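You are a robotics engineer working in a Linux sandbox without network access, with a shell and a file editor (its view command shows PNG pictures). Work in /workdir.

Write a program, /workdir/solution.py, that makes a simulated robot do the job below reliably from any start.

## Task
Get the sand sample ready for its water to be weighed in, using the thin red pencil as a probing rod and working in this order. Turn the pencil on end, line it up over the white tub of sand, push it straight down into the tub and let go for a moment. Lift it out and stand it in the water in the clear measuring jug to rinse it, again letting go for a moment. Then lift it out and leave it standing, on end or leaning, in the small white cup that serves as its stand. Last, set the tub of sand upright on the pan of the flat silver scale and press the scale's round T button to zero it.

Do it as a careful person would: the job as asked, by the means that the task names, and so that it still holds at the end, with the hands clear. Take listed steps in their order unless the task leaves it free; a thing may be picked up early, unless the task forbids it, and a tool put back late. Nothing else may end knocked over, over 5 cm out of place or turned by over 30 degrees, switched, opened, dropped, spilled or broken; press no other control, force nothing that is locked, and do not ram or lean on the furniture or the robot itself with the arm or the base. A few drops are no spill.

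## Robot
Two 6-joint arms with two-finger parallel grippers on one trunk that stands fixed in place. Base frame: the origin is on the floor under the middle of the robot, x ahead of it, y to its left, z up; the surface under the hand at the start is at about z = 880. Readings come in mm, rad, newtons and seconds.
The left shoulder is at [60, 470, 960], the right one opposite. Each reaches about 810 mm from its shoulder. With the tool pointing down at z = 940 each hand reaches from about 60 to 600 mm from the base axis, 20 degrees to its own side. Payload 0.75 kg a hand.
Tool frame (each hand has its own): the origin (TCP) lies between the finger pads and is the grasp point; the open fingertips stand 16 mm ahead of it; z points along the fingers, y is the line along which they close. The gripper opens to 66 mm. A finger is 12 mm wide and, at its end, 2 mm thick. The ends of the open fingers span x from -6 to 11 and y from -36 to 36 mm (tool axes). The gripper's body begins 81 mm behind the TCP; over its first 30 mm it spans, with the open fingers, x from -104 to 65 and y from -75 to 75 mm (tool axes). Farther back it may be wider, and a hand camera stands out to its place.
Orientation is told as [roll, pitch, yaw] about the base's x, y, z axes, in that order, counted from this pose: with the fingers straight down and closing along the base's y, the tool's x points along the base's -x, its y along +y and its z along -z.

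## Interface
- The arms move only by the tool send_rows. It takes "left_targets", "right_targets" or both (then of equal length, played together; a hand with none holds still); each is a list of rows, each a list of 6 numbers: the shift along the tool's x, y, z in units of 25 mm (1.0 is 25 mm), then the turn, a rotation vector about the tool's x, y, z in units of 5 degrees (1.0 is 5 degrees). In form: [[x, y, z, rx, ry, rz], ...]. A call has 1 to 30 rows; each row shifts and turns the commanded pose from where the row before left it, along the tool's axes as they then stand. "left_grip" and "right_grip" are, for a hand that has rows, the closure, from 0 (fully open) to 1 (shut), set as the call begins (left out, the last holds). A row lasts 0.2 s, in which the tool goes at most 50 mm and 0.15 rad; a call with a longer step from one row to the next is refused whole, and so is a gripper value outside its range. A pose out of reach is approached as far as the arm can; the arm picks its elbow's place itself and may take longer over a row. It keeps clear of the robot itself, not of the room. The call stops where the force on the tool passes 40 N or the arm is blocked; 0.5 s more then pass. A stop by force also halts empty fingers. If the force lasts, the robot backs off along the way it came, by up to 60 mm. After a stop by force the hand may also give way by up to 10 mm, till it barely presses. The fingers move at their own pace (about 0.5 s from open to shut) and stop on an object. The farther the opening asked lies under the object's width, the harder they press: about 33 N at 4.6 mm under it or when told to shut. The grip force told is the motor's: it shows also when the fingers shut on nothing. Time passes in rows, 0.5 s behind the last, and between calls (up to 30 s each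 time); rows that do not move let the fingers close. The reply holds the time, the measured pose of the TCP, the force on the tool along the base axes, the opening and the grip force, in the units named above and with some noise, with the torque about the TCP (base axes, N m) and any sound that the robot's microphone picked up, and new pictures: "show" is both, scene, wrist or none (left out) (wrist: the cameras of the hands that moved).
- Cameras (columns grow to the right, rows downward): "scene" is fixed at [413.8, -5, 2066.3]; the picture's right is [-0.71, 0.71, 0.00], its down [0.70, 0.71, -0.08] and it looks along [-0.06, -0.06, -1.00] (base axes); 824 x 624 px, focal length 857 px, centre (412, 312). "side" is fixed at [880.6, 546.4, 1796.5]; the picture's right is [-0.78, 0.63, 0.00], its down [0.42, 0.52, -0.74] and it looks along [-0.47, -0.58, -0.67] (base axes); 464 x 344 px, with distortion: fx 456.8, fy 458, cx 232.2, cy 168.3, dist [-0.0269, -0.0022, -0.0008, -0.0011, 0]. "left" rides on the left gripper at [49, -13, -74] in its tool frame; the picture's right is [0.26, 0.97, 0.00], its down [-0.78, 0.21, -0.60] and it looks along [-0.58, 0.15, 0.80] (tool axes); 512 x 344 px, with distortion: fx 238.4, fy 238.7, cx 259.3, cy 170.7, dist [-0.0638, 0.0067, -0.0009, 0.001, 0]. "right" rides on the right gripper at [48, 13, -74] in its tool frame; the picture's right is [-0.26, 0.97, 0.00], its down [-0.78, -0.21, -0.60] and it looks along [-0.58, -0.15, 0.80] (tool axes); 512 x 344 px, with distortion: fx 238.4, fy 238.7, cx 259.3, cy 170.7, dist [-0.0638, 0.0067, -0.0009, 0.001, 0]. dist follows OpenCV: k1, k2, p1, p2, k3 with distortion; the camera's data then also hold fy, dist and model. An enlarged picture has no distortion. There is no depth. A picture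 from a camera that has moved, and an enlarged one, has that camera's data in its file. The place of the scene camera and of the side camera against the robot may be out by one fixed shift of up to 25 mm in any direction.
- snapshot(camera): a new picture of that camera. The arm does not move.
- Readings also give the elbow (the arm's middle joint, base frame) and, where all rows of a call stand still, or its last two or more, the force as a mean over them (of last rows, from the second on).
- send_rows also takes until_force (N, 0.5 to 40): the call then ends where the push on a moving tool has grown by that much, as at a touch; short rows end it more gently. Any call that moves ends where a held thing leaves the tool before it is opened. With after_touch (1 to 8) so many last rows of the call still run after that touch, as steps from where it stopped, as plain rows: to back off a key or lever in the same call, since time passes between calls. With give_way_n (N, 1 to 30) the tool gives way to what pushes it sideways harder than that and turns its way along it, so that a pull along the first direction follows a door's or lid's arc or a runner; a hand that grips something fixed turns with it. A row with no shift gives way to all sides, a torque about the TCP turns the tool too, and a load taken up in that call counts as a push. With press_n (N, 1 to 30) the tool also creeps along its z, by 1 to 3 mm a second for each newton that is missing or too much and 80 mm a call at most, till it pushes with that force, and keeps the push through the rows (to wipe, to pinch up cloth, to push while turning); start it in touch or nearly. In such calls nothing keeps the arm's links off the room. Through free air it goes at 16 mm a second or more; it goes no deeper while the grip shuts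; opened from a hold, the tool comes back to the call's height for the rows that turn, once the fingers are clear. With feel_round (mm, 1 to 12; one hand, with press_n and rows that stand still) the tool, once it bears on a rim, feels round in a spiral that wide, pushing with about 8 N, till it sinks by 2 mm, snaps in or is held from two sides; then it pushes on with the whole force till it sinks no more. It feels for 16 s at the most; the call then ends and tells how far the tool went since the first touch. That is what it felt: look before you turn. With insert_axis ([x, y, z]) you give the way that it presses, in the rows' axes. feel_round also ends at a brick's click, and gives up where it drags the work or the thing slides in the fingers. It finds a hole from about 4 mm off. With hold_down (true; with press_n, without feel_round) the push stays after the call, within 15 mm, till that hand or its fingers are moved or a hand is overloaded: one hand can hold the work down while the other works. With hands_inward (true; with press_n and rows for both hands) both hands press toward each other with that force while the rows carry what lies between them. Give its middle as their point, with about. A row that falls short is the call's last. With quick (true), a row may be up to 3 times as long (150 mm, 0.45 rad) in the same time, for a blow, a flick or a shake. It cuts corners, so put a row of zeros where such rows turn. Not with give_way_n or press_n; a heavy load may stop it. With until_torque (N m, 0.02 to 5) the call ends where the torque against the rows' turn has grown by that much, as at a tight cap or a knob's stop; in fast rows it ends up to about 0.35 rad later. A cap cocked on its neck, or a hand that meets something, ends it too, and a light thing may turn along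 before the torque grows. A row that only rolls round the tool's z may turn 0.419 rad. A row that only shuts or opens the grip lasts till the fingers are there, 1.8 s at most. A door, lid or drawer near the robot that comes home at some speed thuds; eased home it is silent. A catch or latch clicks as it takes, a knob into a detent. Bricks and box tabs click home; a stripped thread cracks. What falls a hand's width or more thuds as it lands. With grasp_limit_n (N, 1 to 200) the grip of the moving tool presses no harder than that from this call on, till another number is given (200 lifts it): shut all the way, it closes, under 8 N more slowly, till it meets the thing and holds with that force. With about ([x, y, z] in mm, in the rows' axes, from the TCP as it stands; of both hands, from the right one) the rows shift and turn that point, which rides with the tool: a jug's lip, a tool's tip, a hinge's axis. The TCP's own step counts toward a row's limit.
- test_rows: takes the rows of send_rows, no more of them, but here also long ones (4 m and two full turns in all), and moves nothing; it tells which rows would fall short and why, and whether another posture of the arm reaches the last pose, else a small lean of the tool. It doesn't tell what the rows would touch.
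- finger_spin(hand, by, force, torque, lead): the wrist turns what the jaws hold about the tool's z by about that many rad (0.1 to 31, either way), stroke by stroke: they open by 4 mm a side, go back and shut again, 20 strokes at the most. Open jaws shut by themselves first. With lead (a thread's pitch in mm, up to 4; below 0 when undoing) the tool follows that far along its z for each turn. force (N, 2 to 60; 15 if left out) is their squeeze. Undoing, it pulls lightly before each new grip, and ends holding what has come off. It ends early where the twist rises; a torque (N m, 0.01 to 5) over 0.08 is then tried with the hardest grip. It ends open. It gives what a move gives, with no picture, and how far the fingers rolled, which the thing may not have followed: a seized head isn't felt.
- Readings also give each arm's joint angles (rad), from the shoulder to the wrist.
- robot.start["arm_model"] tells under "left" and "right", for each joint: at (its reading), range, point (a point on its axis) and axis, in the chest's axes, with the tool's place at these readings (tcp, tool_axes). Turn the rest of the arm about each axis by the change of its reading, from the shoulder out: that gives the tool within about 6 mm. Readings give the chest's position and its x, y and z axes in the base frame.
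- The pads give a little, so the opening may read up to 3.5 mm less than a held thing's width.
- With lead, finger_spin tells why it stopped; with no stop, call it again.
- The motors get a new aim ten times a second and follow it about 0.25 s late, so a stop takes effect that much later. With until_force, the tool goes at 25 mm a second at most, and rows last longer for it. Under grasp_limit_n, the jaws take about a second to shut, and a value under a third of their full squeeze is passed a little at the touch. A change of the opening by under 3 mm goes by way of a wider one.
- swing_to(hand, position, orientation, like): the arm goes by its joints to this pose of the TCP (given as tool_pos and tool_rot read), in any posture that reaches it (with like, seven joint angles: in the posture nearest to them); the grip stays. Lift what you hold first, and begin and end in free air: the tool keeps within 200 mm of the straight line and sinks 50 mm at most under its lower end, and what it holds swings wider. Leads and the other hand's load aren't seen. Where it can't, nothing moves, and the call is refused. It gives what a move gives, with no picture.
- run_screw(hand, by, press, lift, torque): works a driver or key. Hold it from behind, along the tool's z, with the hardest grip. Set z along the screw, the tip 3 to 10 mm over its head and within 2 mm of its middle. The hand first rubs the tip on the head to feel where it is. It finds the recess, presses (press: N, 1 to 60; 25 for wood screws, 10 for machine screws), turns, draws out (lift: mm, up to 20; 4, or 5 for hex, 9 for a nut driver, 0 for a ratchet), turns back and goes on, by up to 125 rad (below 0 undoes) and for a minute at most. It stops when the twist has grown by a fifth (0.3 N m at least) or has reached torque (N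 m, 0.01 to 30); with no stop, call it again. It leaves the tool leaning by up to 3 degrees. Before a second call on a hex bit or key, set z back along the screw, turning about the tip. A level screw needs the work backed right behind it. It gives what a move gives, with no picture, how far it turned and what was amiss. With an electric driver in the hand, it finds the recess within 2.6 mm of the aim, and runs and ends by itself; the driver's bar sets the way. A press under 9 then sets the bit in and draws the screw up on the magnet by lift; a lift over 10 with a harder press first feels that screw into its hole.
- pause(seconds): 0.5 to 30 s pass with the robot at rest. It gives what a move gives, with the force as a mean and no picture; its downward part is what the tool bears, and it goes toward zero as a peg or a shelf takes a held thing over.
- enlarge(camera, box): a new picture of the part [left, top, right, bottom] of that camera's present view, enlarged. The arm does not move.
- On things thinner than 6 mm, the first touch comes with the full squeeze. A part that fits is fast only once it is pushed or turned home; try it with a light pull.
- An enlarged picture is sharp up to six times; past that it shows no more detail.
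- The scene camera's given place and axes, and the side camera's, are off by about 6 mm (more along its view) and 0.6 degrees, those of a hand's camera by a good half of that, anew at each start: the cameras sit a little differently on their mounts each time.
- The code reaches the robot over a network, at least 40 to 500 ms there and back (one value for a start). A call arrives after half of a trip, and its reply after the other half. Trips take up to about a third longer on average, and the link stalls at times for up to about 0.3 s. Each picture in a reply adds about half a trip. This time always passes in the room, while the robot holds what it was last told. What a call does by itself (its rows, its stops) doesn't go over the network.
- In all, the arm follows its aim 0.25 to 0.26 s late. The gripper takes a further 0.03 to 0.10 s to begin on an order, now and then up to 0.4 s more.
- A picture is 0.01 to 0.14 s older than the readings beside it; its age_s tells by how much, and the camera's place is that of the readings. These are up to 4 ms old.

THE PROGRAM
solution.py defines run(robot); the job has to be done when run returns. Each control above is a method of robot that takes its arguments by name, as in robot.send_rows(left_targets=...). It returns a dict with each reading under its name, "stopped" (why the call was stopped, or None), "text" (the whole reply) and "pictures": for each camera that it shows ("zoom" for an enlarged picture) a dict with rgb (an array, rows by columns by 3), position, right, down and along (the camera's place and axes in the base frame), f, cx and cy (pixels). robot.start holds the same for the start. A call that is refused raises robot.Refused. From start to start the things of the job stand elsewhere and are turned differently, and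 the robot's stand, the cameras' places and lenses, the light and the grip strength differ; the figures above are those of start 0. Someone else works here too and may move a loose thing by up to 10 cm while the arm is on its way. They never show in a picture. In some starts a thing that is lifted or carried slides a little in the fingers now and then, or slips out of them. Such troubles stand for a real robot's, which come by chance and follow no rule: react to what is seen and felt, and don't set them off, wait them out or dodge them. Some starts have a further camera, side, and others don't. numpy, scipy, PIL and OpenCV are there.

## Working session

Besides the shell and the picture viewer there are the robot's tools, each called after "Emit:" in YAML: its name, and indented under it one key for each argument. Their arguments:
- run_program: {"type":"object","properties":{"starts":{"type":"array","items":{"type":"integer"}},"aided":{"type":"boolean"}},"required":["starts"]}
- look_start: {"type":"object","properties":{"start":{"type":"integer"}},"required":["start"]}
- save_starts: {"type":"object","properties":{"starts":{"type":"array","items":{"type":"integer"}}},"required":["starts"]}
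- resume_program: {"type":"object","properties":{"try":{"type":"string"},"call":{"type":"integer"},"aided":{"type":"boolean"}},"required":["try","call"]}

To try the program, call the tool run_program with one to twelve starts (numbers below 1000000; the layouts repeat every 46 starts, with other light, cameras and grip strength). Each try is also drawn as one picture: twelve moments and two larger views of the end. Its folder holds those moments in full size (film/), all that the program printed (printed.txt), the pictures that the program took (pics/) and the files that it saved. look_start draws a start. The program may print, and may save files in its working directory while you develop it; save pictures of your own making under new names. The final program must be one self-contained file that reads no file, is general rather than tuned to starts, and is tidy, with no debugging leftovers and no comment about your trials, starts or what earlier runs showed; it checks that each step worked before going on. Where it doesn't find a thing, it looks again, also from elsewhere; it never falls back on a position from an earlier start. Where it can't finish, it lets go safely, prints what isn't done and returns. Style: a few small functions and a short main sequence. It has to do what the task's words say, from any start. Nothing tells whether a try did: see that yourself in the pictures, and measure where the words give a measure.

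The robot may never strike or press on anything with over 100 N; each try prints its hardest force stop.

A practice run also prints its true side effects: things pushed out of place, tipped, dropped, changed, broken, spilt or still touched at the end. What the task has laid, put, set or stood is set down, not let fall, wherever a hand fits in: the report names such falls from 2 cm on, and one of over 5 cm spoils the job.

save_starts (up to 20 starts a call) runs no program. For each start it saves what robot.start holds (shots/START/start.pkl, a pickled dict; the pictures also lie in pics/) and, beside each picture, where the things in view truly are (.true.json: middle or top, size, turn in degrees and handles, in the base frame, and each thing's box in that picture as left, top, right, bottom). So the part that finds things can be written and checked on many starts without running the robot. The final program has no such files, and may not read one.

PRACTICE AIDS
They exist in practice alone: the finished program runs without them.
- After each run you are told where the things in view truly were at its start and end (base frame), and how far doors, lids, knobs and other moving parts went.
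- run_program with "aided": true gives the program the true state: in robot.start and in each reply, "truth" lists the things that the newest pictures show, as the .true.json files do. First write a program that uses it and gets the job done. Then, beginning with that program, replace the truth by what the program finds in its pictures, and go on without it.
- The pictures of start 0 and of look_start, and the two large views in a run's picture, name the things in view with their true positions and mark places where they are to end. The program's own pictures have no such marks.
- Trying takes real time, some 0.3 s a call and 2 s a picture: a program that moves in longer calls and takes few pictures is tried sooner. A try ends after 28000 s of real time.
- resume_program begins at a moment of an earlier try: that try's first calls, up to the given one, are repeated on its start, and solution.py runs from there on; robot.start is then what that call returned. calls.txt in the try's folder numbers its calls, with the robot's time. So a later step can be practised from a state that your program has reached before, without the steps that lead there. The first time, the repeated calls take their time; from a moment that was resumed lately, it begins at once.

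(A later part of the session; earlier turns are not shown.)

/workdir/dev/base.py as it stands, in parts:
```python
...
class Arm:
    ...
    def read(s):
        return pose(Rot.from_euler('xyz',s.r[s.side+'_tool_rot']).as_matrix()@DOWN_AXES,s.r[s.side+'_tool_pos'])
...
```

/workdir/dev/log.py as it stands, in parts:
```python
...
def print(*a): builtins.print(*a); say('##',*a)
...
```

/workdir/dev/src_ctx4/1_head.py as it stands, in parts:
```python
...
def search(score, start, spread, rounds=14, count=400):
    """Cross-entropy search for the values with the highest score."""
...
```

```bash
cd /workdir && grep -v -E "settle|grip " runs/022_start2/out.txt | cut -c1-200
```

```text
[6 4s]   zero 1.00
[14 35s] mount [ 2.3 -1.7 -5.7]
[14 35s]   learn left [ 14.8 -21.3  -2.3] 3.3deg  
[14 35s]   learn left [-1.  -0.5  0.2] 0.3deg  
[14 35s]   learn left [-0.4  0.1  0.8] 0.2deg  [  7.7 -22.3  -4.3   0.3  -0.3  -0.2  -0.3  -0.1  -0.2   2.7  -1.2   0.2]
[22 65s] mount [ 2.6 -0.6 -3.2]
[22 65s]   learn right [ 16.8 -17.5   1.2] 3.8deg  
[22 65s]   learn right [ 0.8 -2.9  0.2] 0.7deg  
[22 65s]   learn right [ 1.6 -3.5  2.4] 0.8deg  [ 27.9 -18.4  -2.1   0.2  -0.3  -0.3  -0.4  -0.2   0.3   2.6   2.4  -1.1]
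[26 65s] survey scale[ 555.2 -145.     0. ] tub[346.9 -66.4   0. ] cup[529.6  52.7   0. ] jug[579.3 197.9   0. ] jugyaw 32 31.0 sunk -5.5
[26 65s]   fit_pencil 0.83 [0.83] c[256.   70.1 884. ] lean 90 az -83 | err [-0.6  1.6 -0. ] true lean 90 az -84 lo 880
[26 65s]   fit_pencil 0.18 [0.2] c[307.3 -44.3 952.2] lean 39 az 147 | err [  49.6 -113.8   68.2] true lean 90 az -84 lo 880
[26 65s] ## Done: finding the things
[26 65s] PICK for tub left al 90 d s140 tilt 0
[28 76s]   learn left [ 1.5 -0.   1.1] 0.2deg  
[28 76s]   fit_pencil 0.61 [0.83, 0.41] c[255.8  69.9 884. ] lean 90 az -83 | err [-0.7  1.5  0. ] true lean 90 az -84 lo 880
[28 76s]   fit_pencil 0.30 [0.31] c[262.2  17.4 884. ] lean 90 az -83 | err [  5.1 -51.3   0. ] true lean 90 az -84 lo 880
[31 81s]   learn left [ 0.2  0.3 -0.2] 0.0deg  
[31 81s]   fit_pencil 0.54 [0.83, 0.41, 0.41] c[255.8  70.  884. ] lean 90 az -83 | err [-0.7  1.6  0. ] true lean 90 az -84 lo 880
[31 81s]   fit_pencil 0.32 [0.32] c[262.3  18.7 884. ] lean 90 az -83 | err [  5.2 -50.   -0. ] true lean 90 az -84 lo 880
[32 84s]   ease at [264.4   9.8 896.5] short [ 1.2 -0.2  2.5] F [3.4, -4.3, 14.6] 
[34 87s]   hold [-8.7 -2.3 12.5] al 89 ytilt 0.6 w 6.3
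[35 90s] STAND tub tilt 93 q [ -40.  -45.   77. -107.   77.  127.] az 98
[36 95s]   watch right [ -1. -90.  97.  43.  88. -98.] side-on 0.40
[38 102s]   learn right [-1.   0.3 -1.9] 0.3deg  
[39 103s]   learn left [0. 0. 0.] 0.0deg NO MATCH 
[40 103s]   fit_pencil 0.46 [0.72, 0.39, 0.45] c[ 353.8  -64.1 1064.7] lean 1 az -138 | err [-2.   1.8 -2.3] true lean 0 az -136 lo 981
[40 103s]   hold [-6.5 -0.3  9.9] al 89 ytilt 0.1 w 6.3
[40 103s]   check tub ['[346.3 -67.1] 0.38', '[346.3 -67.1] 0.38'] shift [-0.6 -0.7  0. ] err [-0.6 -0.2  0. ] yaw 0
[40 103s] STAND tub tilt 93 q [ -41.  -46.   78. -107.   76.  126.] az 98
[42 108s]   learn right [ 0.7 -0.9  1. ] 0.2deg  
[43 108s]   check tub ['[346.4 -66.9] 0.56', '[346.4 -66.9] 0.56'] shift [0.1 0.3 0. ] err [-0.5  0.1  0. ] yaw 0
[45 113s]   learn left [0. 0. 0.] 0.0deg NO MATCH 
[50 120s]   ease at [ 351.7  -48.  1029.5] short [ 3.   0.  -0.1] F [1.8, -3.0, 5.3] c[348.9 -61.5 967.7] lean 4 az 102 | err [-0.9  1.5 -2.3] true lean 0 az 105 lo 884
[53 122s]    pencil moved [328.0, -31.0, 968.0] -> [327.0, -6.0, 955.0] [array([ 352.6,  -47.5, 1028.8]), array([ 370.1, -356.4, 1086.9])]
[54 129s]   watch right [ -2. -90.  98.  44.  87. -99.] side-on 0.40
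[56 132s]   learn right [-0.1 -0.   0.1] 0.1deg  
[59 144s]   fit_pencil 0.54 [0.33, 0.84] c[343.  -22.7 953.4] lean 36 az 99 | err [-0.4  0.5 -1.6] true lean 33 az 98 lo 882
[59 144s] ## Done: probing the sand
[59 144s] PICK for jug left al 45 u s159 tilt 80
[61 152s]   learn left [0.8 0.7 0.1] 0.2deg  
[61 152s]   fit_pencil 0.45 [0.33, 0.84, 0.32] c[343.1 -22.7 953.5] lean 36 az 99 | err [-0.2  0.4 -0.5] true lean 33 az 98 lo 882
[61 152s]   fit_pencil 0.32 [0.38] c[340.7 -44.8 940.4] lean 49 az 89 | err [ -2.9 -21.7 -13.6] true lean 33 az 98 lo 882
[66 159s]   learn left [0.  0.2 0. ] 0.0deg  
[66 159s]   fit_pencil 0.41 [0.33, 0.84, 0.32, 0.32] c[343.2 -22.8 953.4] lean 36 az 99 | err [-0.2  1.4 -0.6] true lean 33 az 98 lo 882
[66 159s]   fit_pencil 0.32 [0.41] c[340.2 -39.6 944.5] lean 46 az 89 | err [ -3.4 -15.4  -9.5] true lean 33 az 98 lo 882
[72 167s]   hold [-5.3  0.1 14.7] al 45 ytilt -0.3 w 6.6
[73 170s] STAND jug tilt 57 q [ -6. -68.  85. -64.  51. -98.] az 112
[75 174s]   watch right [ 77. -59.  64. -53.  47.  67.] side-on 0.94
[77 180s]   learn right [-2.4 -0.9 -2.8] 0.5deg  
[78 182s]   learn left [-0.6 -0.1 -0.1] 0.1deg  
[79 182s]   fit_pencil 0.49 [0.58, 0.22, 0.81] c[ 554.3  220.2 1127.2] lean 25 az 140 | err [-0.3  0.6  0.2] true lean 22 az 140 lo 1047
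[79 182s]   hold [-3.9 -0.4 13.6] al 45 ytilt -0.1 w 6.6
[79 182s]   check jug ['[578.8 198.1] 0.28', '[578.8 198.1] 0.28'] shift [-0.5  0.2  0. ] err [-1.4 -0.3  0. ] yaw 32
[79 182s] STAND jug tilt 56 q [ -6. -68.  85. -63.  52. -98.] az 112
[81 188s]   learn right [ 0.5 -0.5  0.1] 0.0deg  
[82 188s]   check jug ['[578.8 198.1] 0.33', '[578.8 198.1] 0.33'] shift [-0.  0.  0.] err [-1.4 -0.3  0. ] yaw 32
[84 194s]   learn left [-0.2  0.1 -0.1] 0.1deg  
[89 201s]   ease at [ 551.6  258.9 1047.5] short [-0.  -1.2  3.2] F [19.1, -3.9, 2.4] c[562.7 237.6 969.5] lean 12 az 114 | err [ 0.3 -0.   0.5] true lean 9 az 113 lo 884
[93 207s]   watch right [ 77. -59.  63. -53.  48.  67.] side-on 0.98
[95 210s]   learn right [-0.1  0.  -0. ] 0.1deg  
[98 221s]   fit_pencil 0.61 [0.56, 0.77] c[559.5 236.1 967.6] lean 12 az 136 | err [ 1.1  0.5 -0.4] true lean 6 az 130 lo 883
[98 221s] ## Done: rinsing the pencil
[98 221s] PICK for cup left al 45 u s159 tilt 50
[100 229s]   learn left [-0.2 -0.4 -0.2] 0.2deg  
[100 229s]   fit_pencil 0.56 [0.57, 0.76, 0.51] c[559.6 235.7 968. ] lean 12 az 135 | err [1.1 0.1 0. ] true lean 6 az 130 lo 883
[100 229s]   fit_pencil 0.48 [0.54] c[564.2 236.3 967. ] lean 14 az 145 | err [ 5.8  0.7 -1. ] true lean 6 az 130 lo 883
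[105 237s]   learn left [ 0.   0.1 -0.1] 0.0deg  
[105 237s]   fit_pencil 0.53 [0.57, 0.76, 0.51, 0.47] c[559.4 235.4 968.1] lean 12 az 134 | err [ 1.  -0.2  0.1] true lean 6 az 130 lo 883
[105 237s]   fit_pencil 0.45 [0.49] c[563.1 235.5 967.2] lean 14 az 140 | err [ 4.6 -0.1 -0.8] true lean 6 az 130 lo 883
[107 242s]   hold [-3.1 -0.6 15.1] al 45 ytilt 0.3 w 6.6
[108 245s] STAND cup tilt 65 q [-60. -59.  78.  70.  56.  83.] az 178
[109 248s]   watch right [ 21. -75.  69.  32.  72. -60.] side-on 0.94
[111 253s]   learn right [-0.4 -0.3  0.8] 0.0deg  
[112 255s]   learn left [ 0.2  0.2 -0. ] 0.1deg  
[113 255s]   fit_pencil 0.47 [0.58, 0.25, 0.74] c[ 485.8   68.3 1057.6] lean 31 az 157 | err [-1.   1.   1.6] true lean 29 az 157 lo 980
[113 255s]   hold [-1.5 -0.7 14.1] al 45 ytilt -0.2 w 6.6
[113 255s]   check cup ['[529.7  52.5] 0.43', '[529.8  52.5] 0.43'] shift [ 0.1 -0.2  0. ] err [1.  0.7 0. ] yaw 0
[113 255s] STAND cup tilt 65 q [-61. -58.  78.  71.  56.  82.] az 178
[116 261s]   learn right [ 0.1 -0.4  0.3] 0.1deg  
[117 261s]   check cup ['[529.8  52.6] 0.61', '[529.8  52.6] 0.61'] shift [0.1 0.  0. ] err [1.  0.7 0. ] yaw 0
[119 266s]   learn left [ 0.  -0.2 -0.1] 0.1deg  
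[124 273s]   ease at [ 464.7   52.9 1040.1] short [-0.9 -0.7  5.1] F [9.4, -13.8, -0.8] c[501.3  51.9 968.4] lean 21 az 177 | err [-0.6  0.4  1.4] true lean 18 az 177 lo 885
[128 279s]   watch right [ 19. -76.  82.  42.  62. -71.] side-on 0.91
[130 282s]   learn right [ 0.3 -0.1  0.3] 0.1deg  
[134 296s]   fit_pencil 0.45 [0.42, 0.57] c[507.   50.4 957.9] lean 31 az 178 | err [ 1.1 -0.2 -1.1] true lean 27 az 179 lo 882
[134 296s] ## Done: standing the pencil in its cup
[134 296s] TUB right tilt 21 side 0 short [-0. -0.  0.]
[137 310s]   watch left [-15. -89.  96. -50.  77.  86.] side-on 0.92
[139 316s]   learn left [0.4 0.8 0.3] 0.4deg  
[140 318s]   learn right [ 1.2 -0.  -1. ] 0.4deg  
[141 318s]   check tub ['[347.3 -66.1] 0.50', '[347.4 -66.1] 0.50'] shift [0.9 0.7 0. ] err [0.5 0.8 0. ] yaw 0
[146 329s]   learn right [ 0.1  0.1 -0.2] 0.0deg  
[147 329s]   check tub ['[347.1 -66.3] 0.50', '[347.1 -66.3] 0.50'] shift [-0.3 -0.1  0. ] err [0.2 0.7 0. ] yaw 0
[149 333s]    truth moved sand tub [330.0, -50.0, 923.0] -> [336.0, -46.0, 924.0]
[149 334s]   hold [-20.3 -49.3 961.6] al 21 ytilt -7.2 w 2.7
[153 343s]   learn right [ 0.6 -0.5  0.1] 0.1deg  
[154 343s]   check scale ['[ 554.9 -145. ] 0.32', '[ 554.9 -145. ] 0.32'] shift [-0.3 -0.   0. ] err [-0.2 -0.9  0. ] yaw 0
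[157 349s]   ease at [ 535.2 -192.2  980.7] short [ 0.9  3.1 11.2] F [8.1, 7.4, 17.5] [897.0, 986.0]
[166 360s] survey scale[ 555.2 -145.     0. ] tub[ 561.1 -138.3   18. ] cup[529.   53.1   0. ] jug[578.1 198.5   0. ] jugyaw 31 29.0 sunk -5.5
[166 360s]   fit_pencil 0.25 [0.24] c[ 255.2 -243.4  884. ] lean 90 az 90 | err [-255.2 -292.   -75. ] true lean 27 az 179 lo 882
[166 360s]   fit_pencil 0.18 [0.18] c[607.8 155.6 963.4] lean 22 az -149 | err [103.6 104.1   4.4] true lean 27 az 179 lo 882
[166 360s]   fit_pencil 0.53 [0.57] c[503.4  51.4 959.7] lean 29 az 180 | err [-2.5  0.8  0.7] true lean 27 az 179 lo 882
[166 360s] ## Done: setting the tub on the scale
[168 369s]   learn right [-0.3 -0.6 -0.1] 0.3deg  
[169 369s]   check scale ['[ 555.3 -145.5] 0.54', '[ 555.3 -145.5] 0.54'] shift [ 0.1 -0.6  0. ] err [ 0.2 -1.4  0. ] yaw 0
[176 381s]   learn right [-0.2  0.1 -0. ] 0.0deg  
[178 385s]   zero 1.00
[178 385s] ## Done: zeroing the scale
[178 385s] end cpu 44
```

View /workdir/runs/022_start2/film.png

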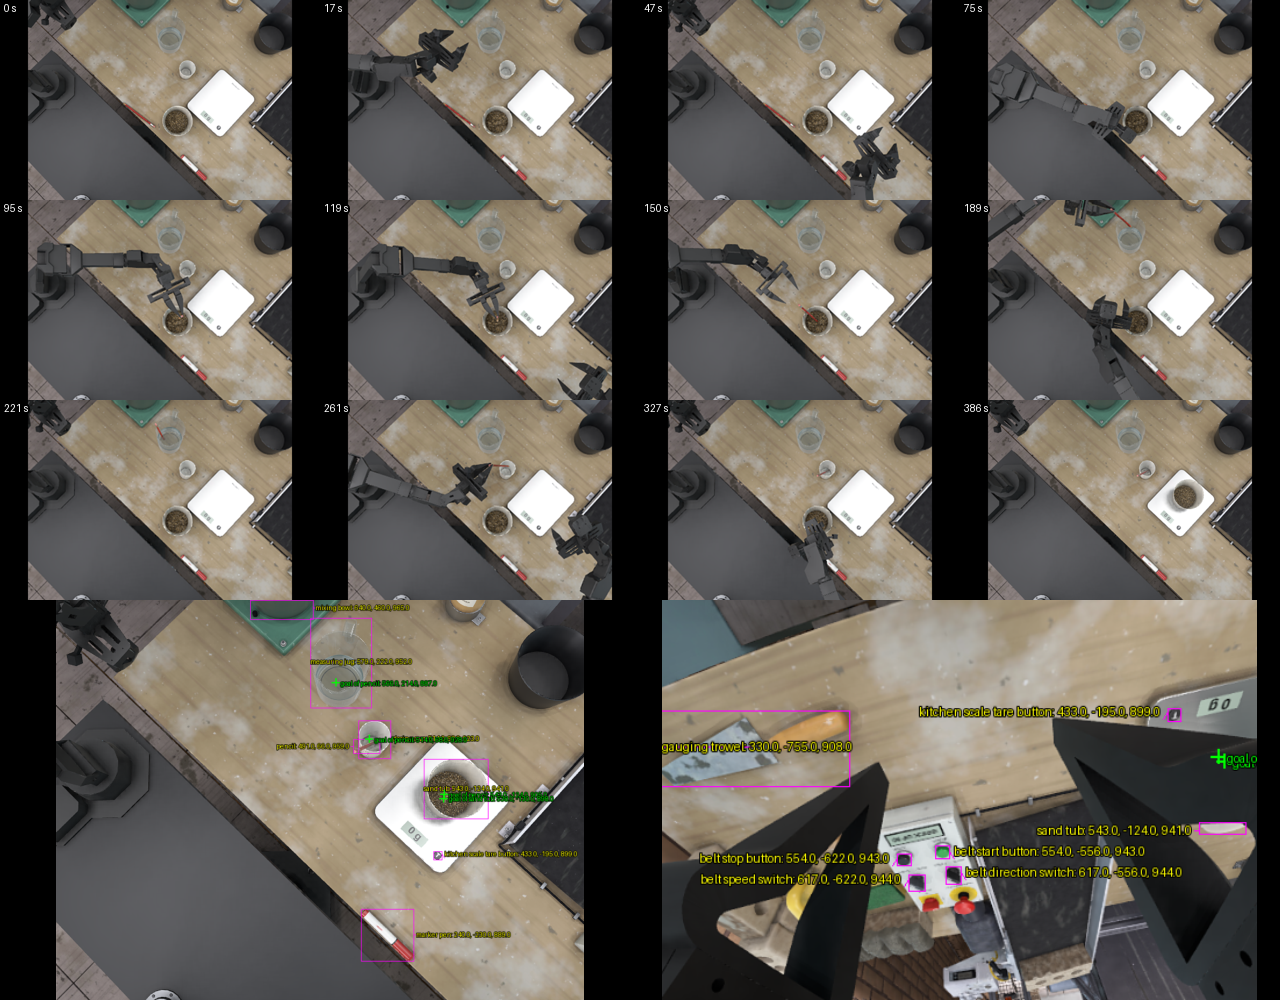

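```bash
cd /workdir && cat > dev/sum.py <<'E'
import sys,glob,re,numpy as np
for d in sorted(glob.glob(f'/workdir/runs/{sys.argv[1]}*'),key=lambda d:int(d.split('start')[1])):
    L=open(d+'/out.txt').read().split('\n'); o=[]; lm=0; nm=0; nl=0
    for i,l in enumerate(L):
        t=re.sub(r'^\[(\d+) \d+s\]\s*','',l); c=re.match(r'\[(\d+)',l); c=c and c[1]
        if t.startswith('survey') and not o: m=re.search(r'jugyaw (\S+) (\S+)',t); o.append(f"yaw{(float(m[1])-float(m[2])+180)%360-180:+.0f}")
        elif t.startswith('PICK'): o.append('| '+t.split(' ',2)[2].replace('al ','a').replace('tilt ','t').replace('left','L').replace('right','R'))
        elif t.startswith('TUB'): o.append('| '+' '.join(t.split()[:6]))
        elif t.startswith('ease') and 'lean' in t:
            m=re.search(r'err \[(.*?)\].* lo (\d+)',t); e=np.array(m[1].split(),float); o.append(f"e{np.linalg.norm(e[:2]):.0f},{e[2]:.0f} lo{m[2]}")
        elif t.startswith('ease') and t.endswith('.0]'): o.append('lo'+t.split('[')[-1][:3])
        elif t.startswith('grip') and ' 0 -> ' in t: o.append('w'+t.split()[4])
        elif t.startswith('## Done') and ('probing' in t or 'rinsing' in t or 'cup' in t):
            m=re.search(r'err \[(.*?)\] true lean (\d+) az (\S+)',L[i-1]); 
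            if m: o.append(f"rest{m[2]}@{m[3]} e{np.linalg.norm(np.array(m[1].split(),float)):.0f}")
        elif t.startswith('## While') or t.startswith('## Not') or t.startswith('STOP') or 'Error' in t: o.append(f'\n   !![{c}] '+t[:120]+'\n  ')
        elif t.startswith('truth moved') or t.startswith('pencil moved'):
            v=re.findall(r'\[([-\d., ]+)\]',t); dd=np.linalg.norm(np.subtract(eval(v[0]),eval(v[1])))
            if dd>(50 if 'pencil' in t else 3): o.append(f"<{c}:{t.split('[')[0].replace('truth moved','').strip()} {dd:.0f}>")
        elif t.startswith('learn'):
            nl+=1; nm+='NO' in t
            if nl>6: lm=max(lm,np.linalg.norm(np.array(re.search(r'\[(.*?)\]',t)[1].split(),float)))
        elif t.startswith('zero') and o: o.append('z'+t.split()[1])
        elif t.startswith('end'): o.append(f'learnmax{lm:.0f} nomatch{nm} {l}')
    print(d.split('/')[-1],' '.join(o))
E
python3 dev/sum.py 022
```

```text
022_start2 yaw+1 | tub L a90 d s140 t0 w6.3 e2,-2 lo884 rest33@98 e2 | jug L a45 u s159 t80 w6.6 e0,0 lo884 rest6@130 e1 | cup L a45 u s159 t50 w6.6 e1,1 lo885 rest27@179 e2 | TUB right tilt 21 side 0 <149:sand tub 7> w2.7 lo897 w0.2 z1.00 learnmax4 nomatch2 [178 385s] end cpu 44
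```

Emit:
run_program:
  starts: [3,4,5,6,8,10,11,12]
  aided: true

```text
start 3: the program ran to its end; ended at 389 s after 177 calls; force stops 0; side effects: none; picture: runs/023_start3/film.png
truly, at the start (base frame, mm): pencil middle [317.0, 217.0, 884.0], turned -85.0 degrees; sand tub middle [320.0, -28.0, 923.0], turned 3.0 degrees; measuring jug middle [583.0, 249.0, 952.0], turned -166.0 degrees; dosing cup middle [535.0, 27.0, 923.0], turned -102.0 degrees; kitchen scale pan top [556.0, -130.0, 898.0], turned -90.0 degrees; kitchen scale tare button middle [451.0, -195.0, 899.0], slid to -0.0 (shut 0.0, open 2.0); mixer switch middle [566.0, 460.0, 1157.0], turned to -60.0 degrees (shut -60.0, open 60.0); gauging trowel middle [330.0, -755.0, 908.0], turned -90.0 degrees; belt start button middle [554.0, -556.0, 943.0], slid to -0.0 (shut 0.0, open 4.0); marker pen middle [258.0, -230.0, 889.0], turned -90.0 degrees; belt stop button middle [554.0, -622.0, 943.0], slid to -0.0 (shut 0.0, open 4.0); mixer paddle middle [640.0, 460.0, 977.0], turned to -0.0 degrees (shut 0.0, open 360.0); belt direction switch middle [617.0, -556.0, 944.0], turned to -35.0 degrees (shut -35.0, open 35.0); mixing bowl middle [640.0, 460.0, 965.0], turned -90.0 degrees; belt speed switch middle [617.0, -622.0, 944.0], turned to -35.0 degrees (shut -35.0, open 35.0); mixer head middle [725.0, 460.0, 1180.0], slid to 0.0 (shut 0.0, open 170.0)
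truly, at the end (base frame, mm): pencil middle [517.0, 36.0, 959.0], turned -25.0 degrees; sand tub middle [571.0, -129.0, 941.0], turned -9.0 degrees; measuring jug middle [583.0, 249.0, 952.0], turned -166.0 degrees; dosing cup middle [537.0, 27.0, 923.0], turned -102.0 degrees; kitchen scale pan top [556.0, -130.0, 898.0], turned -90.0 degrees; kitchen scale tare button middle [451.0, -195.0, 899.0], slid to -0.0 (shut 0.0, open 2.0); mixer switch middle [566.0, 460.0, 1157.0], turned to -60.0 degrees (shut -60.0, open 60.0); gauging trowel middle [330.0, -755.0, 908.0], turned -90.0 degrees; belt start button middle [554.0, -556.0, 943.0], slid to -0.0 (shut 0.0, open 4.0); marker pen middle [258.0, -230.0, 889.0], turned -90.0 degrees; belt stop button middle [554.0, -622.0, 943.0], slid to -0.0 (shut 0.0, open 4.0); mixer paddle middle [640.0, 460.0, 977.0], turned to -0.0 degrees (shut 0.0, open 360.0); belt direction switch middle [617.0, -556.0, 944.0], turned to -35.0 degrees (shut -35.0, open 35.0); mixing bowl middle [640.0, 460.0, 965.0], turned -90.0 degrees; belt speed switch middle [617.0, -622.0, 944.0], turned to -35.0 degrees (shut -35.0, open 35.0); mixer head middle [725.0, 460.0, 1180.0], slid to 0.0 (shut 0.0, open 170.0)
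truly, parts that move: kitchen scale tare button slides from 0 (shut) to 2 (open) mm: -0 at the start, -0 to 2 on the way, -0 at the end; mixer switch turns from -60 (shut) to 60 (open) degrees: -60 at the start, -60 to -60 on the way, -60 at the end; belt start button slides from 0 (shut) to 4 (open) mm: -0 at the start, -0 to -0 on the way, -0 at the end; belt stop button slides from 0 (shut) to 4 (open) mm: -0 at the start, -0 to -0 on the way, -0 at the end; mixer paddle turns from 0 (shut) to 360 (open) degrees: -0 at the start, -0 to -0 on the way, -0 at the end; belt direction switch turns from -35 (shut) to 35 (open) degrees: -35 at the start, -35 to -35 on the way, -35 at the end; belt speed switch turns from -35 (shut) to 35 (open) degrees: -35 at the start, -35 to -35 on the way, -35 at the end; mixer head slides from 0 (shut) to 170 (open) mm: 0 at the start, 0 to 0 on the way, 0 at the end
Done: finding the things
Done: probing the sand
Done: rinsing the pencil
Done: standing the pencil in its cup
Done: setting the tub on the scale
Done: zeroing the scale

start 4: the program ran to its end; ended at 369 s after 183 calls; force stops 0; side effects: none; picture: runs/023_start4/film.png
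truly, at the start (base frame, mm): pencil middle [332.0, 13.0, 884.0], turned -107.0 degrees; sand tub middle [449.0, 10.0, 923.0], turned 171.0 degrees; measuring jug middle [608.0, 216.0, 952.0], turned -175.0 degrees; dosing cup middle [578.0, 62.0, 923.0], turned -179.0 degrees; kitchen scale pan top [647.0, -180.0, 898.0], turned -90.0 degrees; kitchen scale tare button middle [542.0, -245.0, 899.0], slid to -0.0 (shut 0.0, open 2.0); mixer switch middle [616.0, 410.0, 1157.0], turned to -60.0 degrees (shut -60.0, open 60.0); marker pen middle [349.0, -280.0, 889.0], turned -90.0 degrees; gauging trowel middle [380.0, -805.0, 908.0], turned -90.0 degrees; belt start button middle [604.0, -606.0, 943.0], slid to -0.0 (shut 0.0, open 4.0); belt stop button middle [604.0, -672.0, 943.0], slid to -0.0 (shut 0.0, open 4.0); mixer paddle middle [690.0, 410.0, 977.0], turned to -0.0 degrees (shut 0.0, open 360.0); mixing bowl middle [690.0, 410.0, 965.0], turned -90.0 degrees; belt direction switch middle [667.0, -606.0, 944.0], turned to -35.0 degrees (shut -35.0, open 35.0)
truly, at the end (base frame, mm): pencil middle [557.0, 69.0, 959.0], turned -21.0 degrees; sand tub middle [649.0, -181.0, 941.0], turned 171.0 degrees; measuring jug middle [608.0, 216.0, 952.0], turned -175.0 degrees; dosing cup middle [578.0, 61.0, 923.0], turned -179.0 degrees; kitchen scale pan top [647.0, -180.0, 898.0], turned -90.0 degrees; kitchen scale tare button middle [542.0, -245.0, 899.0], slid to -0.0 (shut 0.0, open 2.0); marker pen middle [349.0, -280.0, 889.0], turned -90.0 degrees; mixer switch middle [616.0, 410.0, 1157.0], turned to -60.0 degrees (shut -60.0, open 60.0); gauging trowel middle [380.0, -805.0, 908.0], turned -90.0 degrees; belt start button middle [604.0, -606.0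, 943.0], slid to -0.0 (shut 0.0, open 4.0); belt stop button middle [604.0, -672.0, 943.0], slid to -0.0 (shut 0.0, open 4.0)
truly, parts that move: kitchen scale tare button slides from 0 (shut) to 2 (open) mm: -0 at the start, -0 to 2 on the way, -0 at the end; mixer switch turns from -60 (shut) to 60 (open) degrees: -60 at the start, -60 to -60 on the way, -60 at the end; belt start button slides from 0 (shut) to 4 (open) mm: -0 at the start, -0 to -0 on the way, -0 at the end; belt stop button slides from 0 (shut) to 4 (open) mm: -0 at the start, -0 to -0 on the way, -0 at the end; mixer paddle turns from 0 (shut) to 360 (open) degrees: -0 at the start, -0 to -0 on the way, -0 at the end; belt direction switch turns from -35 (shut) to 35 (open) degrees: -35 at the start, -35 to -35 on the way, -35 at the end; mixer head slides from 0 (shut) to 170 (open) mm: 0 at the start, 0 to 0 on the way, 0 at the end; top tool chest drawer slides from 0 (shut) to 375 (open) mm: 0 at the start, 0 to 0 on the way, 0 at the end
Done: finding the things
Done: probing the sand
Done: rinsing the pencil
Done: standing the pencil in its cup
Done: setting the tub on the scale
Done: zeroing the scale

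start 5: the program ran to its end; ended at 439 s after 208 calls; force stops 0; side effects: none; picture: runs/023_start5/film.png
truly, at the start (base frame, mm): pencil middle [312.0, 153.0, 884.0], turned -101.0 degrees; sand tub middle [340.0, -101.0, 923.0], turned -109.0 degrees; measuring jug middle [569.0, 200.0, 952.0], turned -163.0 degrees; dosing cup middle [451.0, 30.0, 923.0], turned -90.0 degrees; kitchen scale pan top [589.0, -180.0, 898.0], turned -90.0 degrees; kitchen scale tare button middle [484.0, -245.0, 899.0], slid to -0.0 (shut 0.0, open 2.0); mixer switch middle [616.0, 410.0, 1157.0], turned to -60.0 degrees (shut -60.0, open 60.0); marker pen middle [291.0, -280.0, 889.0], turned -90.0 degrees; gauging trowel middle [380.0, -805.0, 908.0], turned -90.0 degrees; belt start button middle [604.0, -606.0, 943.0], slid to -0.0 (shut 0.0, open 4.0); belt stop button middle [604.0, -672.0, 943.0], slid to -0.0 (shut 0.0, open 4.0); mixer paddle middle [690.0, 410.0, 977.0], turned to -0.0 degrees (shut 0.0, open 360.0); mixing bowl middle [690.0, 410.0, 965.0], turned -90.0 degrees; belt direction switch middle [667.0, -606.0, 944.0], turned to -35.0 degrees (shut -35.0, open 35.0)
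truly, at the end (base frame, mm): pencil middle [430.0, 34.0, 959.0], turned -11.0 degrees; sand tub middle [593.0, -170.0, 941.0], turned -114.0 degrees; measuring jug middle [567.0, 197.0, 952.0], turned -169.0 degrees; dosing cup middle [452.0, 29.0, 923.0], turned -91.0 degrees; kitchen scale pan top [589.0, -180.0, 898.0], turned -90.0 degrees; kitchen scale tare button middle [484.0, -245.0, 899.0], slid to -0.0 (shut 0.0, open 2.0); marker pen middle [291.0, -280.0, 889.0], turned -90.0 degrees; gauging trowel middle [380.0, -805.0, 908.0], turned -90.0 degrees; belt start button middle [604.0, -606.0, 943.0], slid to -0.0 (shut 0.0, open 4.0); belt stop button middle [604.0, -672.0, 943.0], slid to -0.0 (shut 0.0, open 4.0)
truly, parts that move: kitchen scale tare button slides from 0 (shut) to 2 (open) mm: -0 at the start, -0 to 2 on the way, -0 at the end; mixer switch turns from -60 (shut) to 60 (open) degrees: -60 at the start, -60 to -60 on the way, -60 at the end; belt start button slides from 0 (shut) to 4 (open) mm: -0 at the start, -0 to -0 on the way, -0 at the end; belt stop button slides from 0 (shut) to 4 (open) mm: -0 at the start, -0 to -0 on the way, -0 at the end; mixer paddle turns from 0 (shut) to 360 (open) degrees: -0 at the start, -0 to -0 on the way, -0 at the end; belt direction switch turns from -35 (shut) to 35 (open) degrees: -35 at the start, -35 to -35 on the way, -35 at the end; mixer head slides from 0 (shut) to 170 (open) mm: 0 at the start, 0 to 0 on the way, 0 at the end; top tool chest drawer slides from 0 (shut) to 375 (open) mm: 0 at the start, 0 to 0 on the way, 0 at the end
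Done: finding the things
Done: probing the sand
Done: rinsing the pencil
While standing the pencil in its cup: the pencil is no longer where it was
While standing the pencil in its cup: the pencil is no longer where it was
Done: standing the pencil in its cup
Done: setting the tub on the scale
Done: zeroing the scale

start 6: the program ran to its end; ended at 374 s after 187 calls; force stops 0; side effects: none; picture: runs/023_start6/film.png
truly, at the start (base frame, mm): pencil middle [425.0, 145.0, 884.0], turned -44.0 degrees; sand tub middle [446.0, -11.0, 923.0], turned -110.0 degrees; measuring jug middle [570.0, 290.0, 952.0], turned -179.0 degrees; dosing cup middle [674.0, 99.0, 923.0], turned 16.0 degrees; kitchen scale pan top [678.0, -83.0, 898.0], turned -90.0 degrees; kitchen scale tare button middle [573.0, -148.0, 899.0], slid to -0.0 (shut 0.0, open 2.0); gauging trowel middle [380.0, -755.0, 908.0], turned -90.0 degrees; belt start button middle [604.0, -556.0, 943.0], slid to -0.0 (shut 0.0, open 4.0); marker pen middle [380.0, -183.0, 889.0], turned -90.0 degrees; belt stop button middle [604.0, -622.0, 943.0], slid to -0.0 (shut 0.0, open 4.0); belt direction switch middle [667.0, -556.0, 944.0], turned to -35.0 degrees (shut -35.0, open 35.0)
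truly, at the end (base frame, mm): pencil middle [654.0, 105.0, 959.0], turned -17.0 degrees; sand tub middle [691.0, -81.0, 941.0], turned -116.0 degrees; measuring jug middle [572.0, 292.0, 952.0], turned -175.0 degrees; dosing cup middle [675.0, 98.0, 923.0], turned 14.0 degrees; kitchen scale pan top [678.0, -83.0, 898.0], turned -90.0 degrees; kitchen scale tare button middle [573.0, -148.0, 899.0], slid to -0.0 (shut 0.0, open 2.0); gauging trowel middle [380.0, -755.0, 908.0], turned -90.0 degrees; belt start button middle [604.0, -556.0, 943.0], slid to -0.0 (shut 0.0, open 4.0); marker pen middle [380.0, -183.0, 889.0], turned -90.0 degrees; belt stop button middle [604.0, -622.0, 943.0], slid to -0.0 (shut 0.0, open 4.0); belt direction switch middle [667.0, -556.0, 944.0], turned to -35.0 degrees (shut -35.0, open 35.0)
truly, parts that move: kitchen scale tare button slides from 0 (shut) to 2 (open) mm: -0 at the start, -0 to 2 on the way, -0 at the end; belt start button slides from 0 (shut) to 4 (open) mm: -0 at the start, -0 to -0 on the way, -0 at the end; belt stop button slides from 0 (shut) to 4 (open) mm: -0 at the start, -0 to -0 on the way, -0 at the end; belt direction switch turns from -35 (shut) to 35 (open) degrees: -35 at the start, -35 to -35 on the way, -35 at the end; mixer paddle turns from 0 (shut) to 360 (open) degrees: -0 at the start, -0 to -0 on the way, -0 at the end; mixer head slides from 0 (shut) to 170 (open) mm: 0 at the start, 0 to 0 on the way, 0 at the end; top tool chest drawer slides from 0 (shut) to 375 (open) mm: 0 at the start, 0 to 0 on the way, 0 at the end; mixer switch turns from -60 (shut) to 60 (open) degrees: -60 at the start, -60 to -60 on the way, -60 at the end
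Done: finding the things
While probing the sand: the pencil is no longer where it was
Done: probing the sand
Done: rinsing the pencil
Done: standing the pencil in its cup
Done: setting the tub on the scale
Done: zeroing the scale

start 8: the program ran to its end; ended at 406 s after 182 calls; force stops 0; side effects: none; picture: runs/023_start8/film.png
truly, at the start (base frame, mm): pencil middle [391.0, 273.0, 884.0], turned -137.0 degrees; sand tub middle [293.0, -39.0, 923.0], turned -91.0 degrees; measuring jug middle [610.0, 144.0, 952.0], turned -123.0 degrees; dosing cup middle [441.0, 80.0, 923.0], turned -90.0 degrees; kitchen scale pan top [579.0, -130.0, 898.0], turned -90.0 degrees; kitchen scale tare button middle [474.0, -195.0, 899.0], slid to -0.0 (shut 0.0, open 2.0); mixer switch middle [566.0, 460.0, 1157.0], turned to -60.0 degrees (shut -60.0, open 60.0); gauging trowel middle [330.0, -755.0, 908.0], turned -90.0 degrees; belt start button middle [554.0, -556.0, 943.0], slid to -0.0 (shut 0.0, open 4.0); marker pen middle [281.0, -230.0, 889.0], turned -90.0 degrees; belt stop button middle [554.0, -622.0, 943.0], slid to -0.0 (shut 0.0, open 4.0); mixer paddle middle [640.0, 460.0, 977.0], turned to -0.0 degrees (shut 0.0, open 360.0); belt direction switch middle [617.0, -556.0, 944.0], turned to -35.0 degrees (shut -35.0, open 35.0); mixing bowl middle [640.0, 460.0, 965.0], turned -90.0 degrees; belt speed switch middle [617.0, -622.0, 944.0], turned to -35.0 degrees (shut -35.0, open 35.0); mixer head middle [725.0, 460.0, 1180.0], slid to 0.0 (shut 0.0, open 170.0)
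truly, at the end (base frame, mm): pencil middle [420.0, 84.0, 959.0], turned -9.0 degrees; sand tub middle [591.0, -127.0, 941.0], turned -98.0 degrees; measuring jug middle [610.0, 144.0, 952.0], turned -123.0 degrees; dosing cup middle [442.0, 81.0, 923.0], turned -89.0 degrees; kitchen scale pan top [579.0, -130.0, 898.0], turned -90.0 degrees; kitchen scale tare button middle [474.0, -195.0, 899.0], slid to -0.0 (shut 0.0, open 2.0); mixer switch middle [566.0, 460.0, 1157.0], turned to -60.0 degrees (shut -60.0, open 60.0); gauging trowel middle [330.0, -755.0, 908.0], turned -90.0 degrees; belt start button middle [554.0, -556.0, 943.0], slid to -0.0 (shut 0.0, open 4.0); marker pen middle [281.0, -230.0, 889.0], turned -90.0 degrees; belt stop button middle [554.0, -622.0, 943.0], slid to -0.0 (shut 0.0, open 4.0); belt direction switch middle [617.0, -556.0, 944.0], turned to -35.0 degrees (shut -35.0, open 35.0); mixer paddle middle [640.0, 460.0, 977.0], turned to -0.0 degrees (shut 0.0, open 360.0); mixing bowl middle [640.0, 460.0, 965.0], turned -90.0 degrees; belt speed switch middle [617.0, -622.0, 944.0], turned to -35.0 degrees (shut -35.0, open 35.0); mixer head middle [725.0, 460.0, 1180.0], slid to 0.0 (shut 0.0, open 170.0)
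truly, parts that move: kitchen scale tare button slides from 0 (shut) to 2 (open) mm: -0 at the start, -0 to 2 on the way, -0 at the end; mixer switch turns from -60 (shut) to 60 (open) degrees: -60 at the start, -60 to -60 on the way, -60 at the end; belt start button slides from 0 (shut) to 4 (open) mm: -0 at the start, -0 to -0 on the way, -0 at the end; belt stop button slides from 0 (shut) to 4 (open) mm: -0 at the start, -0 to -0 on the way, -0 at the end; mixer paddle turns from 0 (shut) to 360 (open) degrees: -0 at the start, -0 to -0 on the way, -0 at the end; belt direction switch turns from -35 (shut) to 35 (open) degrees: -35 at the start, -35 to -35 on the way, -35 at the end; belt speed switch turns from -35 (shut) to 35 (open) degrees: -35 at the start, -35 to -35 on the way, -35 at the end; mixer head slides from 0 (shut) to 170 (open) mm: 0 at the start, 0 to 0 on the way, 0 at the end
Done: finding the things
Done: probing the sand
Done: rinsing the pencil
Done: standing the pencil in its cup
Done: setting the tub on the scale
Done: zeroing the scale

start 10: the program ran to its end; ended at 350 s after 181 calls; force stops 0; side effects: none; picture: runs/023_start10/film.png
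truly, at the start (base frame, mm): pencil middle [332.0, 189.0, 884.0], turned 136.0 degrees; sand tub middle [328.0, -89.0, 923.0], turned 100.0 degrees; measuring jug middle [621.0, 137.0, 952.0], turned -114.0 degrees; dosing cup middle [455.0, 30.0, 923.0], turned -90.0 degrees; kitchen scale pan top [593.0, -180.0, 898.0], turned -90.0 degrees; kitchen scale tare button middle [488.0, -245.0, 899.0], slid to -0.0 (shut 0.0, open 2.0); mixer switch middle [616.0, 410.0, 1157.0], turned to -60.0 degrees (shut -60.0, open 60.0); marker pen middle [295.0, -280.0, 889.0], turned -90.0 degrees; gauging trowel middle [380.0, -805.0, 908.0], turned -90.0 degrees; belt start button middle [604.0, -606.0, 943.0], slid to -0.0 (shut 0.0, open 4.0); belt stop button middle [604.0, -672.0, 943.0], slid to -0.0 (shut 0.0, open 4.0); mixer paddle middle [690.0, 410.0, 977.0], turned to -0.0 degrees (shut 0.0, open 360.0); belt direction switch middle [667.0, -606.0, 944.0], turned to -35.0 degrees (shut -35.0, open 35.0); mixing bowl middle [690.0, 410.0, 965.0], turned -90.0 degrees
truly, at the end (base frame, mm): pencil middle [436.0, 34.0, 959.0], turned -9.0 degrees; sand tub middle [596.0, -178.0, 941.0], turned 99.0 degrees; measuring jug middle [620.0, 135.0, 952.0], turned -116.0 degrees; dosing cup middle [458.0, 30.0, 923.0], turned -89.0 degrees; kitchen scale pan top [593.0, -180.0, 898.0], turned -90.0 degrees; kitchen scale tare button middle [488.0, -245.0, 899.0], slid to -0.0 (shut 0.0, open 2.0); marker pen middle [295.0, -280.0, 889.0], turned -90.0 degrees; mixer switch middle [616.0, 410.0, 1157.0], turned to -60.0 degrees (shut -60.0, open 60.0); gauging trowel middle [380.0, -805.0, 908.0], turned -90.0 degrees; belt start button middle [604.0, -606.0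, 943.0], slid to -0.0 (shut 0.0, open 4.0); belt stop button middle [604.0, -672.0, 943.0], slid to -0.0 (shut 0.0, open 4.0)
truly, parts that move: kitchen scale tare button slides from 0 (shut) to 2 (open) mm: -0 at the start, -0 to 2 on the way, -0 at the end; mixer switch turns from -60 (shut) to 60 (open) degrees: -60 at the start, -60 to -60 on the way, -60 at the end; belt start button slides from 0 (shut) to 4 (open) mm: -0 at the start, -0 to -0 on the way, -0 at the end; belt stop button slides from 0 (shut) to 4 (open) mm: -0 at the start, -0 to -0 on the way, -0 at the end; mixer paddle turns from 0 (shut) to 360 (open) degrees: -0 at the start, -0 to -0 on the way, -0 at the end; belt direction switch turns from -35 (shut) to 35 (open) degrees: -35 at the start, -35 to -35 on the way, -35 at the end; mixer head slides from 0 (shut) to 170 (open) mm: 0 at the start, 0 to 0 on the way, 0 at the end; top tool chest drawer slides from 0 (shut) to 375 (open) mm: 0 at the start, 0 to 0 on the way, 0 at the end
Done: finding the things
Done: probing the sand
Done: rinsing the pencil
Done: standing the pencil in its cup
Done: setting the tub on the scale
Done: zeroing the scale

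start 11: the program ran to its end; ended at 376 s after 176 calls; force stops 0; side effects: none; picture: runs/023_start11/film.png
truly, at the start (base frame, mm): pencil middle [294.0, 156.0, 884.0], turned -156.0 degrees; sand tub middle [320.0, -60.0, 923.0], turned -97.0 degrees; measuring jug middle [557.0, 249.0, 952.0], turned -35.0 degrees; dosing cup middle [516.0, 44.0, 923.0], turned 31.0 degrees; kitchen scale pan top [577.0, -130.0, 898.0], turned -90.0 degrees; kitchen scale tare button middle [472.0, -195.0, 899.0], slid to -0.0 (shut 0.0, open 2.0); mixer switch middle [566.0, 460.0, 1157.0], turned to -60.0 degrees (shut -60.0, open 60.0); belt start button middle [554.0, -556.0, 943.0], slid to -0.0 (shut 0.0, open 4.0); gauging trowel middle [330.0, -755.0, 908.0], turned -90.0 degrees; marker pen middle [279.0, -230.0, 889.0], turned -90.0 degrees; belt stop button middle [554.0, -622.0, 943.0], slid to -0.0 (shut 0.0, open 4.0); mixer paddle middle [640.0, 460.0, 977.0], turned to -0.0 degrees (shut 0.0, open 360.0); belt direction switch middle [617.0, -556.0, 944.0], turned to -35.0 degrees (shut -35.0, open 35.0); mixing bowl middle [640.0, 460.0, 965.0], turned -90.0 degrees; belt speed switch middle [617.0, -622.0, 944.0], turned to -35.0 degrees (shut -35.0, open 35.0); mixer head middle [725.0, 460.0, 1180.0], slid to 0.0 (shut 0.0, open 170.0)
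truly, at the end (base frame, mm): pencil middle [494.0, 43.0, 959.0], turned -2.0 degrees; sand tub middle [583.0, -124.0, 941.0], turned -102.0 degrees; measuring jug middle [557.0, 248.0, 952.0], turned -35.0 degrees; dosing cup middle [515.0, 44.0, 923.0], turned 32.0 degrees; kitchen scale pan top [577.0, -130.0, 898.0], turned -90.0 degrees; kitchen scale tare button middle [472.0, -195.0, 899.0], slid to -0.0 (shut 0.0, open 2.0); mixer switch middle [566.0, 460.0, 1157.0], turned to -60.0 degrees (shut -60.0, open 60.0); gauging trowel middle [330.0, -755.0, 908.0], turned -90.0 degrees; belt start button middle [554.0, -556.0, 943.0], slid to -0.0 (shut 0.0, open 4.0); marker pen middle [279.0, -230.0, 889.0], turned -90.0 degrees; belt stop button middle [554.0, -622.0, 943.0], slid to -0.0 (shut 0.0, open 4.0); belt direction switch middle [617.0, -556.0, 944.0], turned to -35.0 degrees (shut -35.0, open 35.0); mixer paddle middle [640.0, 460.0, 977.0], turned to -0.0 degrees (shut 0.0, open 360.0); mixing bowl middle [640.0, 460.0, 965.0], turned -90.0 degrees; belt speed switch middle [617.0, -622.0, 944.0], turned to -35.0 degrees (shut -35.0, open 35.0); mixer head middle [725.0, 460.0, 1180.0], slid to 0.0 (shut 0.0, open 170.0)
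truly, parts that move: kitchen scale tare button slides from 0 (shut) to 2 (open) mm: -0 at the start, -0 to 2 on the way, -0 at the end; mixer switch turns from -60 (shut) to 60 (open) degrees: -60 at the start, -60 to -60 on the way, -60 at the end; belt start button slides from 0 (shut) to 4 (open) mm: -0 at the start, -0 to -0 on the way, -0 at the end; belt stop button slides from 0 (shut) to 4 (open) mm: -0 at the start, -0 to -0 on the way, -0 at the end; mixer paddle turns from 0 (shut) to 360 (open) degrees: -0 at the start, -0 to -0 on the way, -0 at the end; belt direction switch turns from -35 (shut) to 35 (open) degrees: -35 at the start, -35 to -35 on the way, -35 at the end; belt speed switch turns from -35 (shut) to 35 (open) degrees: -35 at the start, -35 to -35 on the way, -35 at the end; mixer head slides from 0 (shut) to 170 (open) mm: 0 at the start, 0 to 0 on the way, 0 at the end
Done: finding the things
Done: probing the sand
Done: rinsing the pencil
Done: standing the pencil in its cup
Done: setting the tub on the scale
Done: zeroing the scale

start 12: the program ran to its end; ended at 442 s after 217 calls; force stops 0; side effects: none; picture: runs/023_start12/film.png
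truly, at the start (base frame, mm): pencil middle [339.0, -9.0, 884.0], turned 24.0 degrees; sand tub middle [417.0, -129.0, 923.0], turned 93.0 degrees; measuring jug middle [660.0, 163.0, 952.0], turned 174.0 degrees; dosing cup middle [488.0, 16.0, 923.0], turned -75.0 degrees; kitchen scale pan top [667.0, -180.0, 898.0], turned -90.0 degrees; kitchen scale tare button middle [562.0, -245.0, 899.0], slid to -0.0 (shut 0.0, open 2.0); mixer switch middle [566.0, 410.0, 1157.0], turned to -60.0 degrees (shut -60.0, open 60.0); marker pen middle [369.0, -280.0, 889.0], turned -90.0 degrees; belt start button middle [554.0, -606.0, 943.0], slid to -0.0 (shut 0.0, open 4.0); gauging trowel middle [330.0, -805.0, 908.0], turned -90.0 degrees; belt stop button middle [554.0, -672.0, 943.0], slid to -0.0 (shut 0.0, open 4.0); mixer paddle middle [640.0, 410.0, 977.0], turned to -0.0 degrees (shut 0.0, open 360.0); mixing bowl middle [640.0, 410.0, 965.0], turned -90.0 degrees; belt direction switch middle [617.0, -606.0, 944.0], turned to -35.0 degrees (shut -35.0, open 35.0); mixer head middle [725.0, 410.0, 1180.0], slid to 0.0 (shut 0.0, open 170.0); belt speed switch middle [617.0, -672.0, 944.0], turned to -35.0 degrees (shut -35.0, open 35.0)
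truly, at the end (base frame, mm): pencil middle [464.0, 17.0, 959.0], turned -2.0 degrees; sand tub middle [669.0, -174.0, 941.0], turned 96.0 degrees; measuring jug middle [660.0, 162.0, 952.0], turned 171.0 degrees; dosing cup middle [486.0, 16.0, 923.0], turned -75.0 degrees; kitchen scale pan top [667.0, -180.0, 898.0], turned -90.0 degrees; kitchen scale tare button middle [562.0, -245.0, 899.0], slid to -0.0 (shut 0.0, open 2.0); marker pen middle [369.0, -280.0, 889.0], turned -90.0 degrees; belt start button middle [554.0, -606.0, 943.0], slid to -0.0 (shut 0.0, open 4.0); gauging trowel middle [330.0, -805.0, 908.0], turned -90.0 degrees; belt stop button middle [554.0, -672.0, 943.0], slid to -0.0 (shut 0.0, open 4.0); mixer paddle middle [640.0, 410.0, 977.0], turned to -0.0 degrees (shut 0.0, open 360.0); belt direction switch middle [617.0, -606.0, 944.0], turned to -35.0 degrees (shut -35.0, open 35.0); mixing bowl middle [640.0, 410.0, 965.0], turned -90.0 degrees; belt speed switch middle [617.0, -672.0, 944.0], turned to -35.0 degrees (shut -35.0, open 35.0)
truly, parts that move: kitchen scale tare button slides from 0 (shut) to 2 (open) mm: -0 at the start, -0 to 2 on the way, -0 at the end; mixer switch turns from -60 (shut) to 60 (open) degrees: -60 at the start, -60 to -60 on the way, -60 at the end; belt start button slides from 0 (shut) to 4 (open) mm: -0 at the start, -0 to -0 on the way, -0 at the end; belt stop button slides from 0 (shut) to 4 (open) mm: -0 at the start, -0 to -0 on the way, -0 at the end; mixer paddle turns from 0 (shut) to 360 (open) degrees: -0 at the start, -0 to -0 on the way, -0 at the end; belt direction switch turns from -35 (shut) to 35 (open) degrees: -35 at the start, -35 to -35 on the way, -35 at the end; mixer head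 slides from 0 (shut) to 170 (open) mm: 0 at the start, 0 to 0 on the way, 0 at the end; belt speed switch turns from -35 (shut) to 35 (open) degrees: -35 at the start, -35 to -35 on the way, -35 at the end
Done: finding the things
Done: probing the sand
Done: rinsing the pencil
Done: standing the pencil in its cup
While setting the tub on the scale: the right arm stopped: stopped in row 1 (right hand): the held thing left the tool; the commanded pose is now the measured one
Done: setting the tub on the scale
Done: zeroing the scale
```

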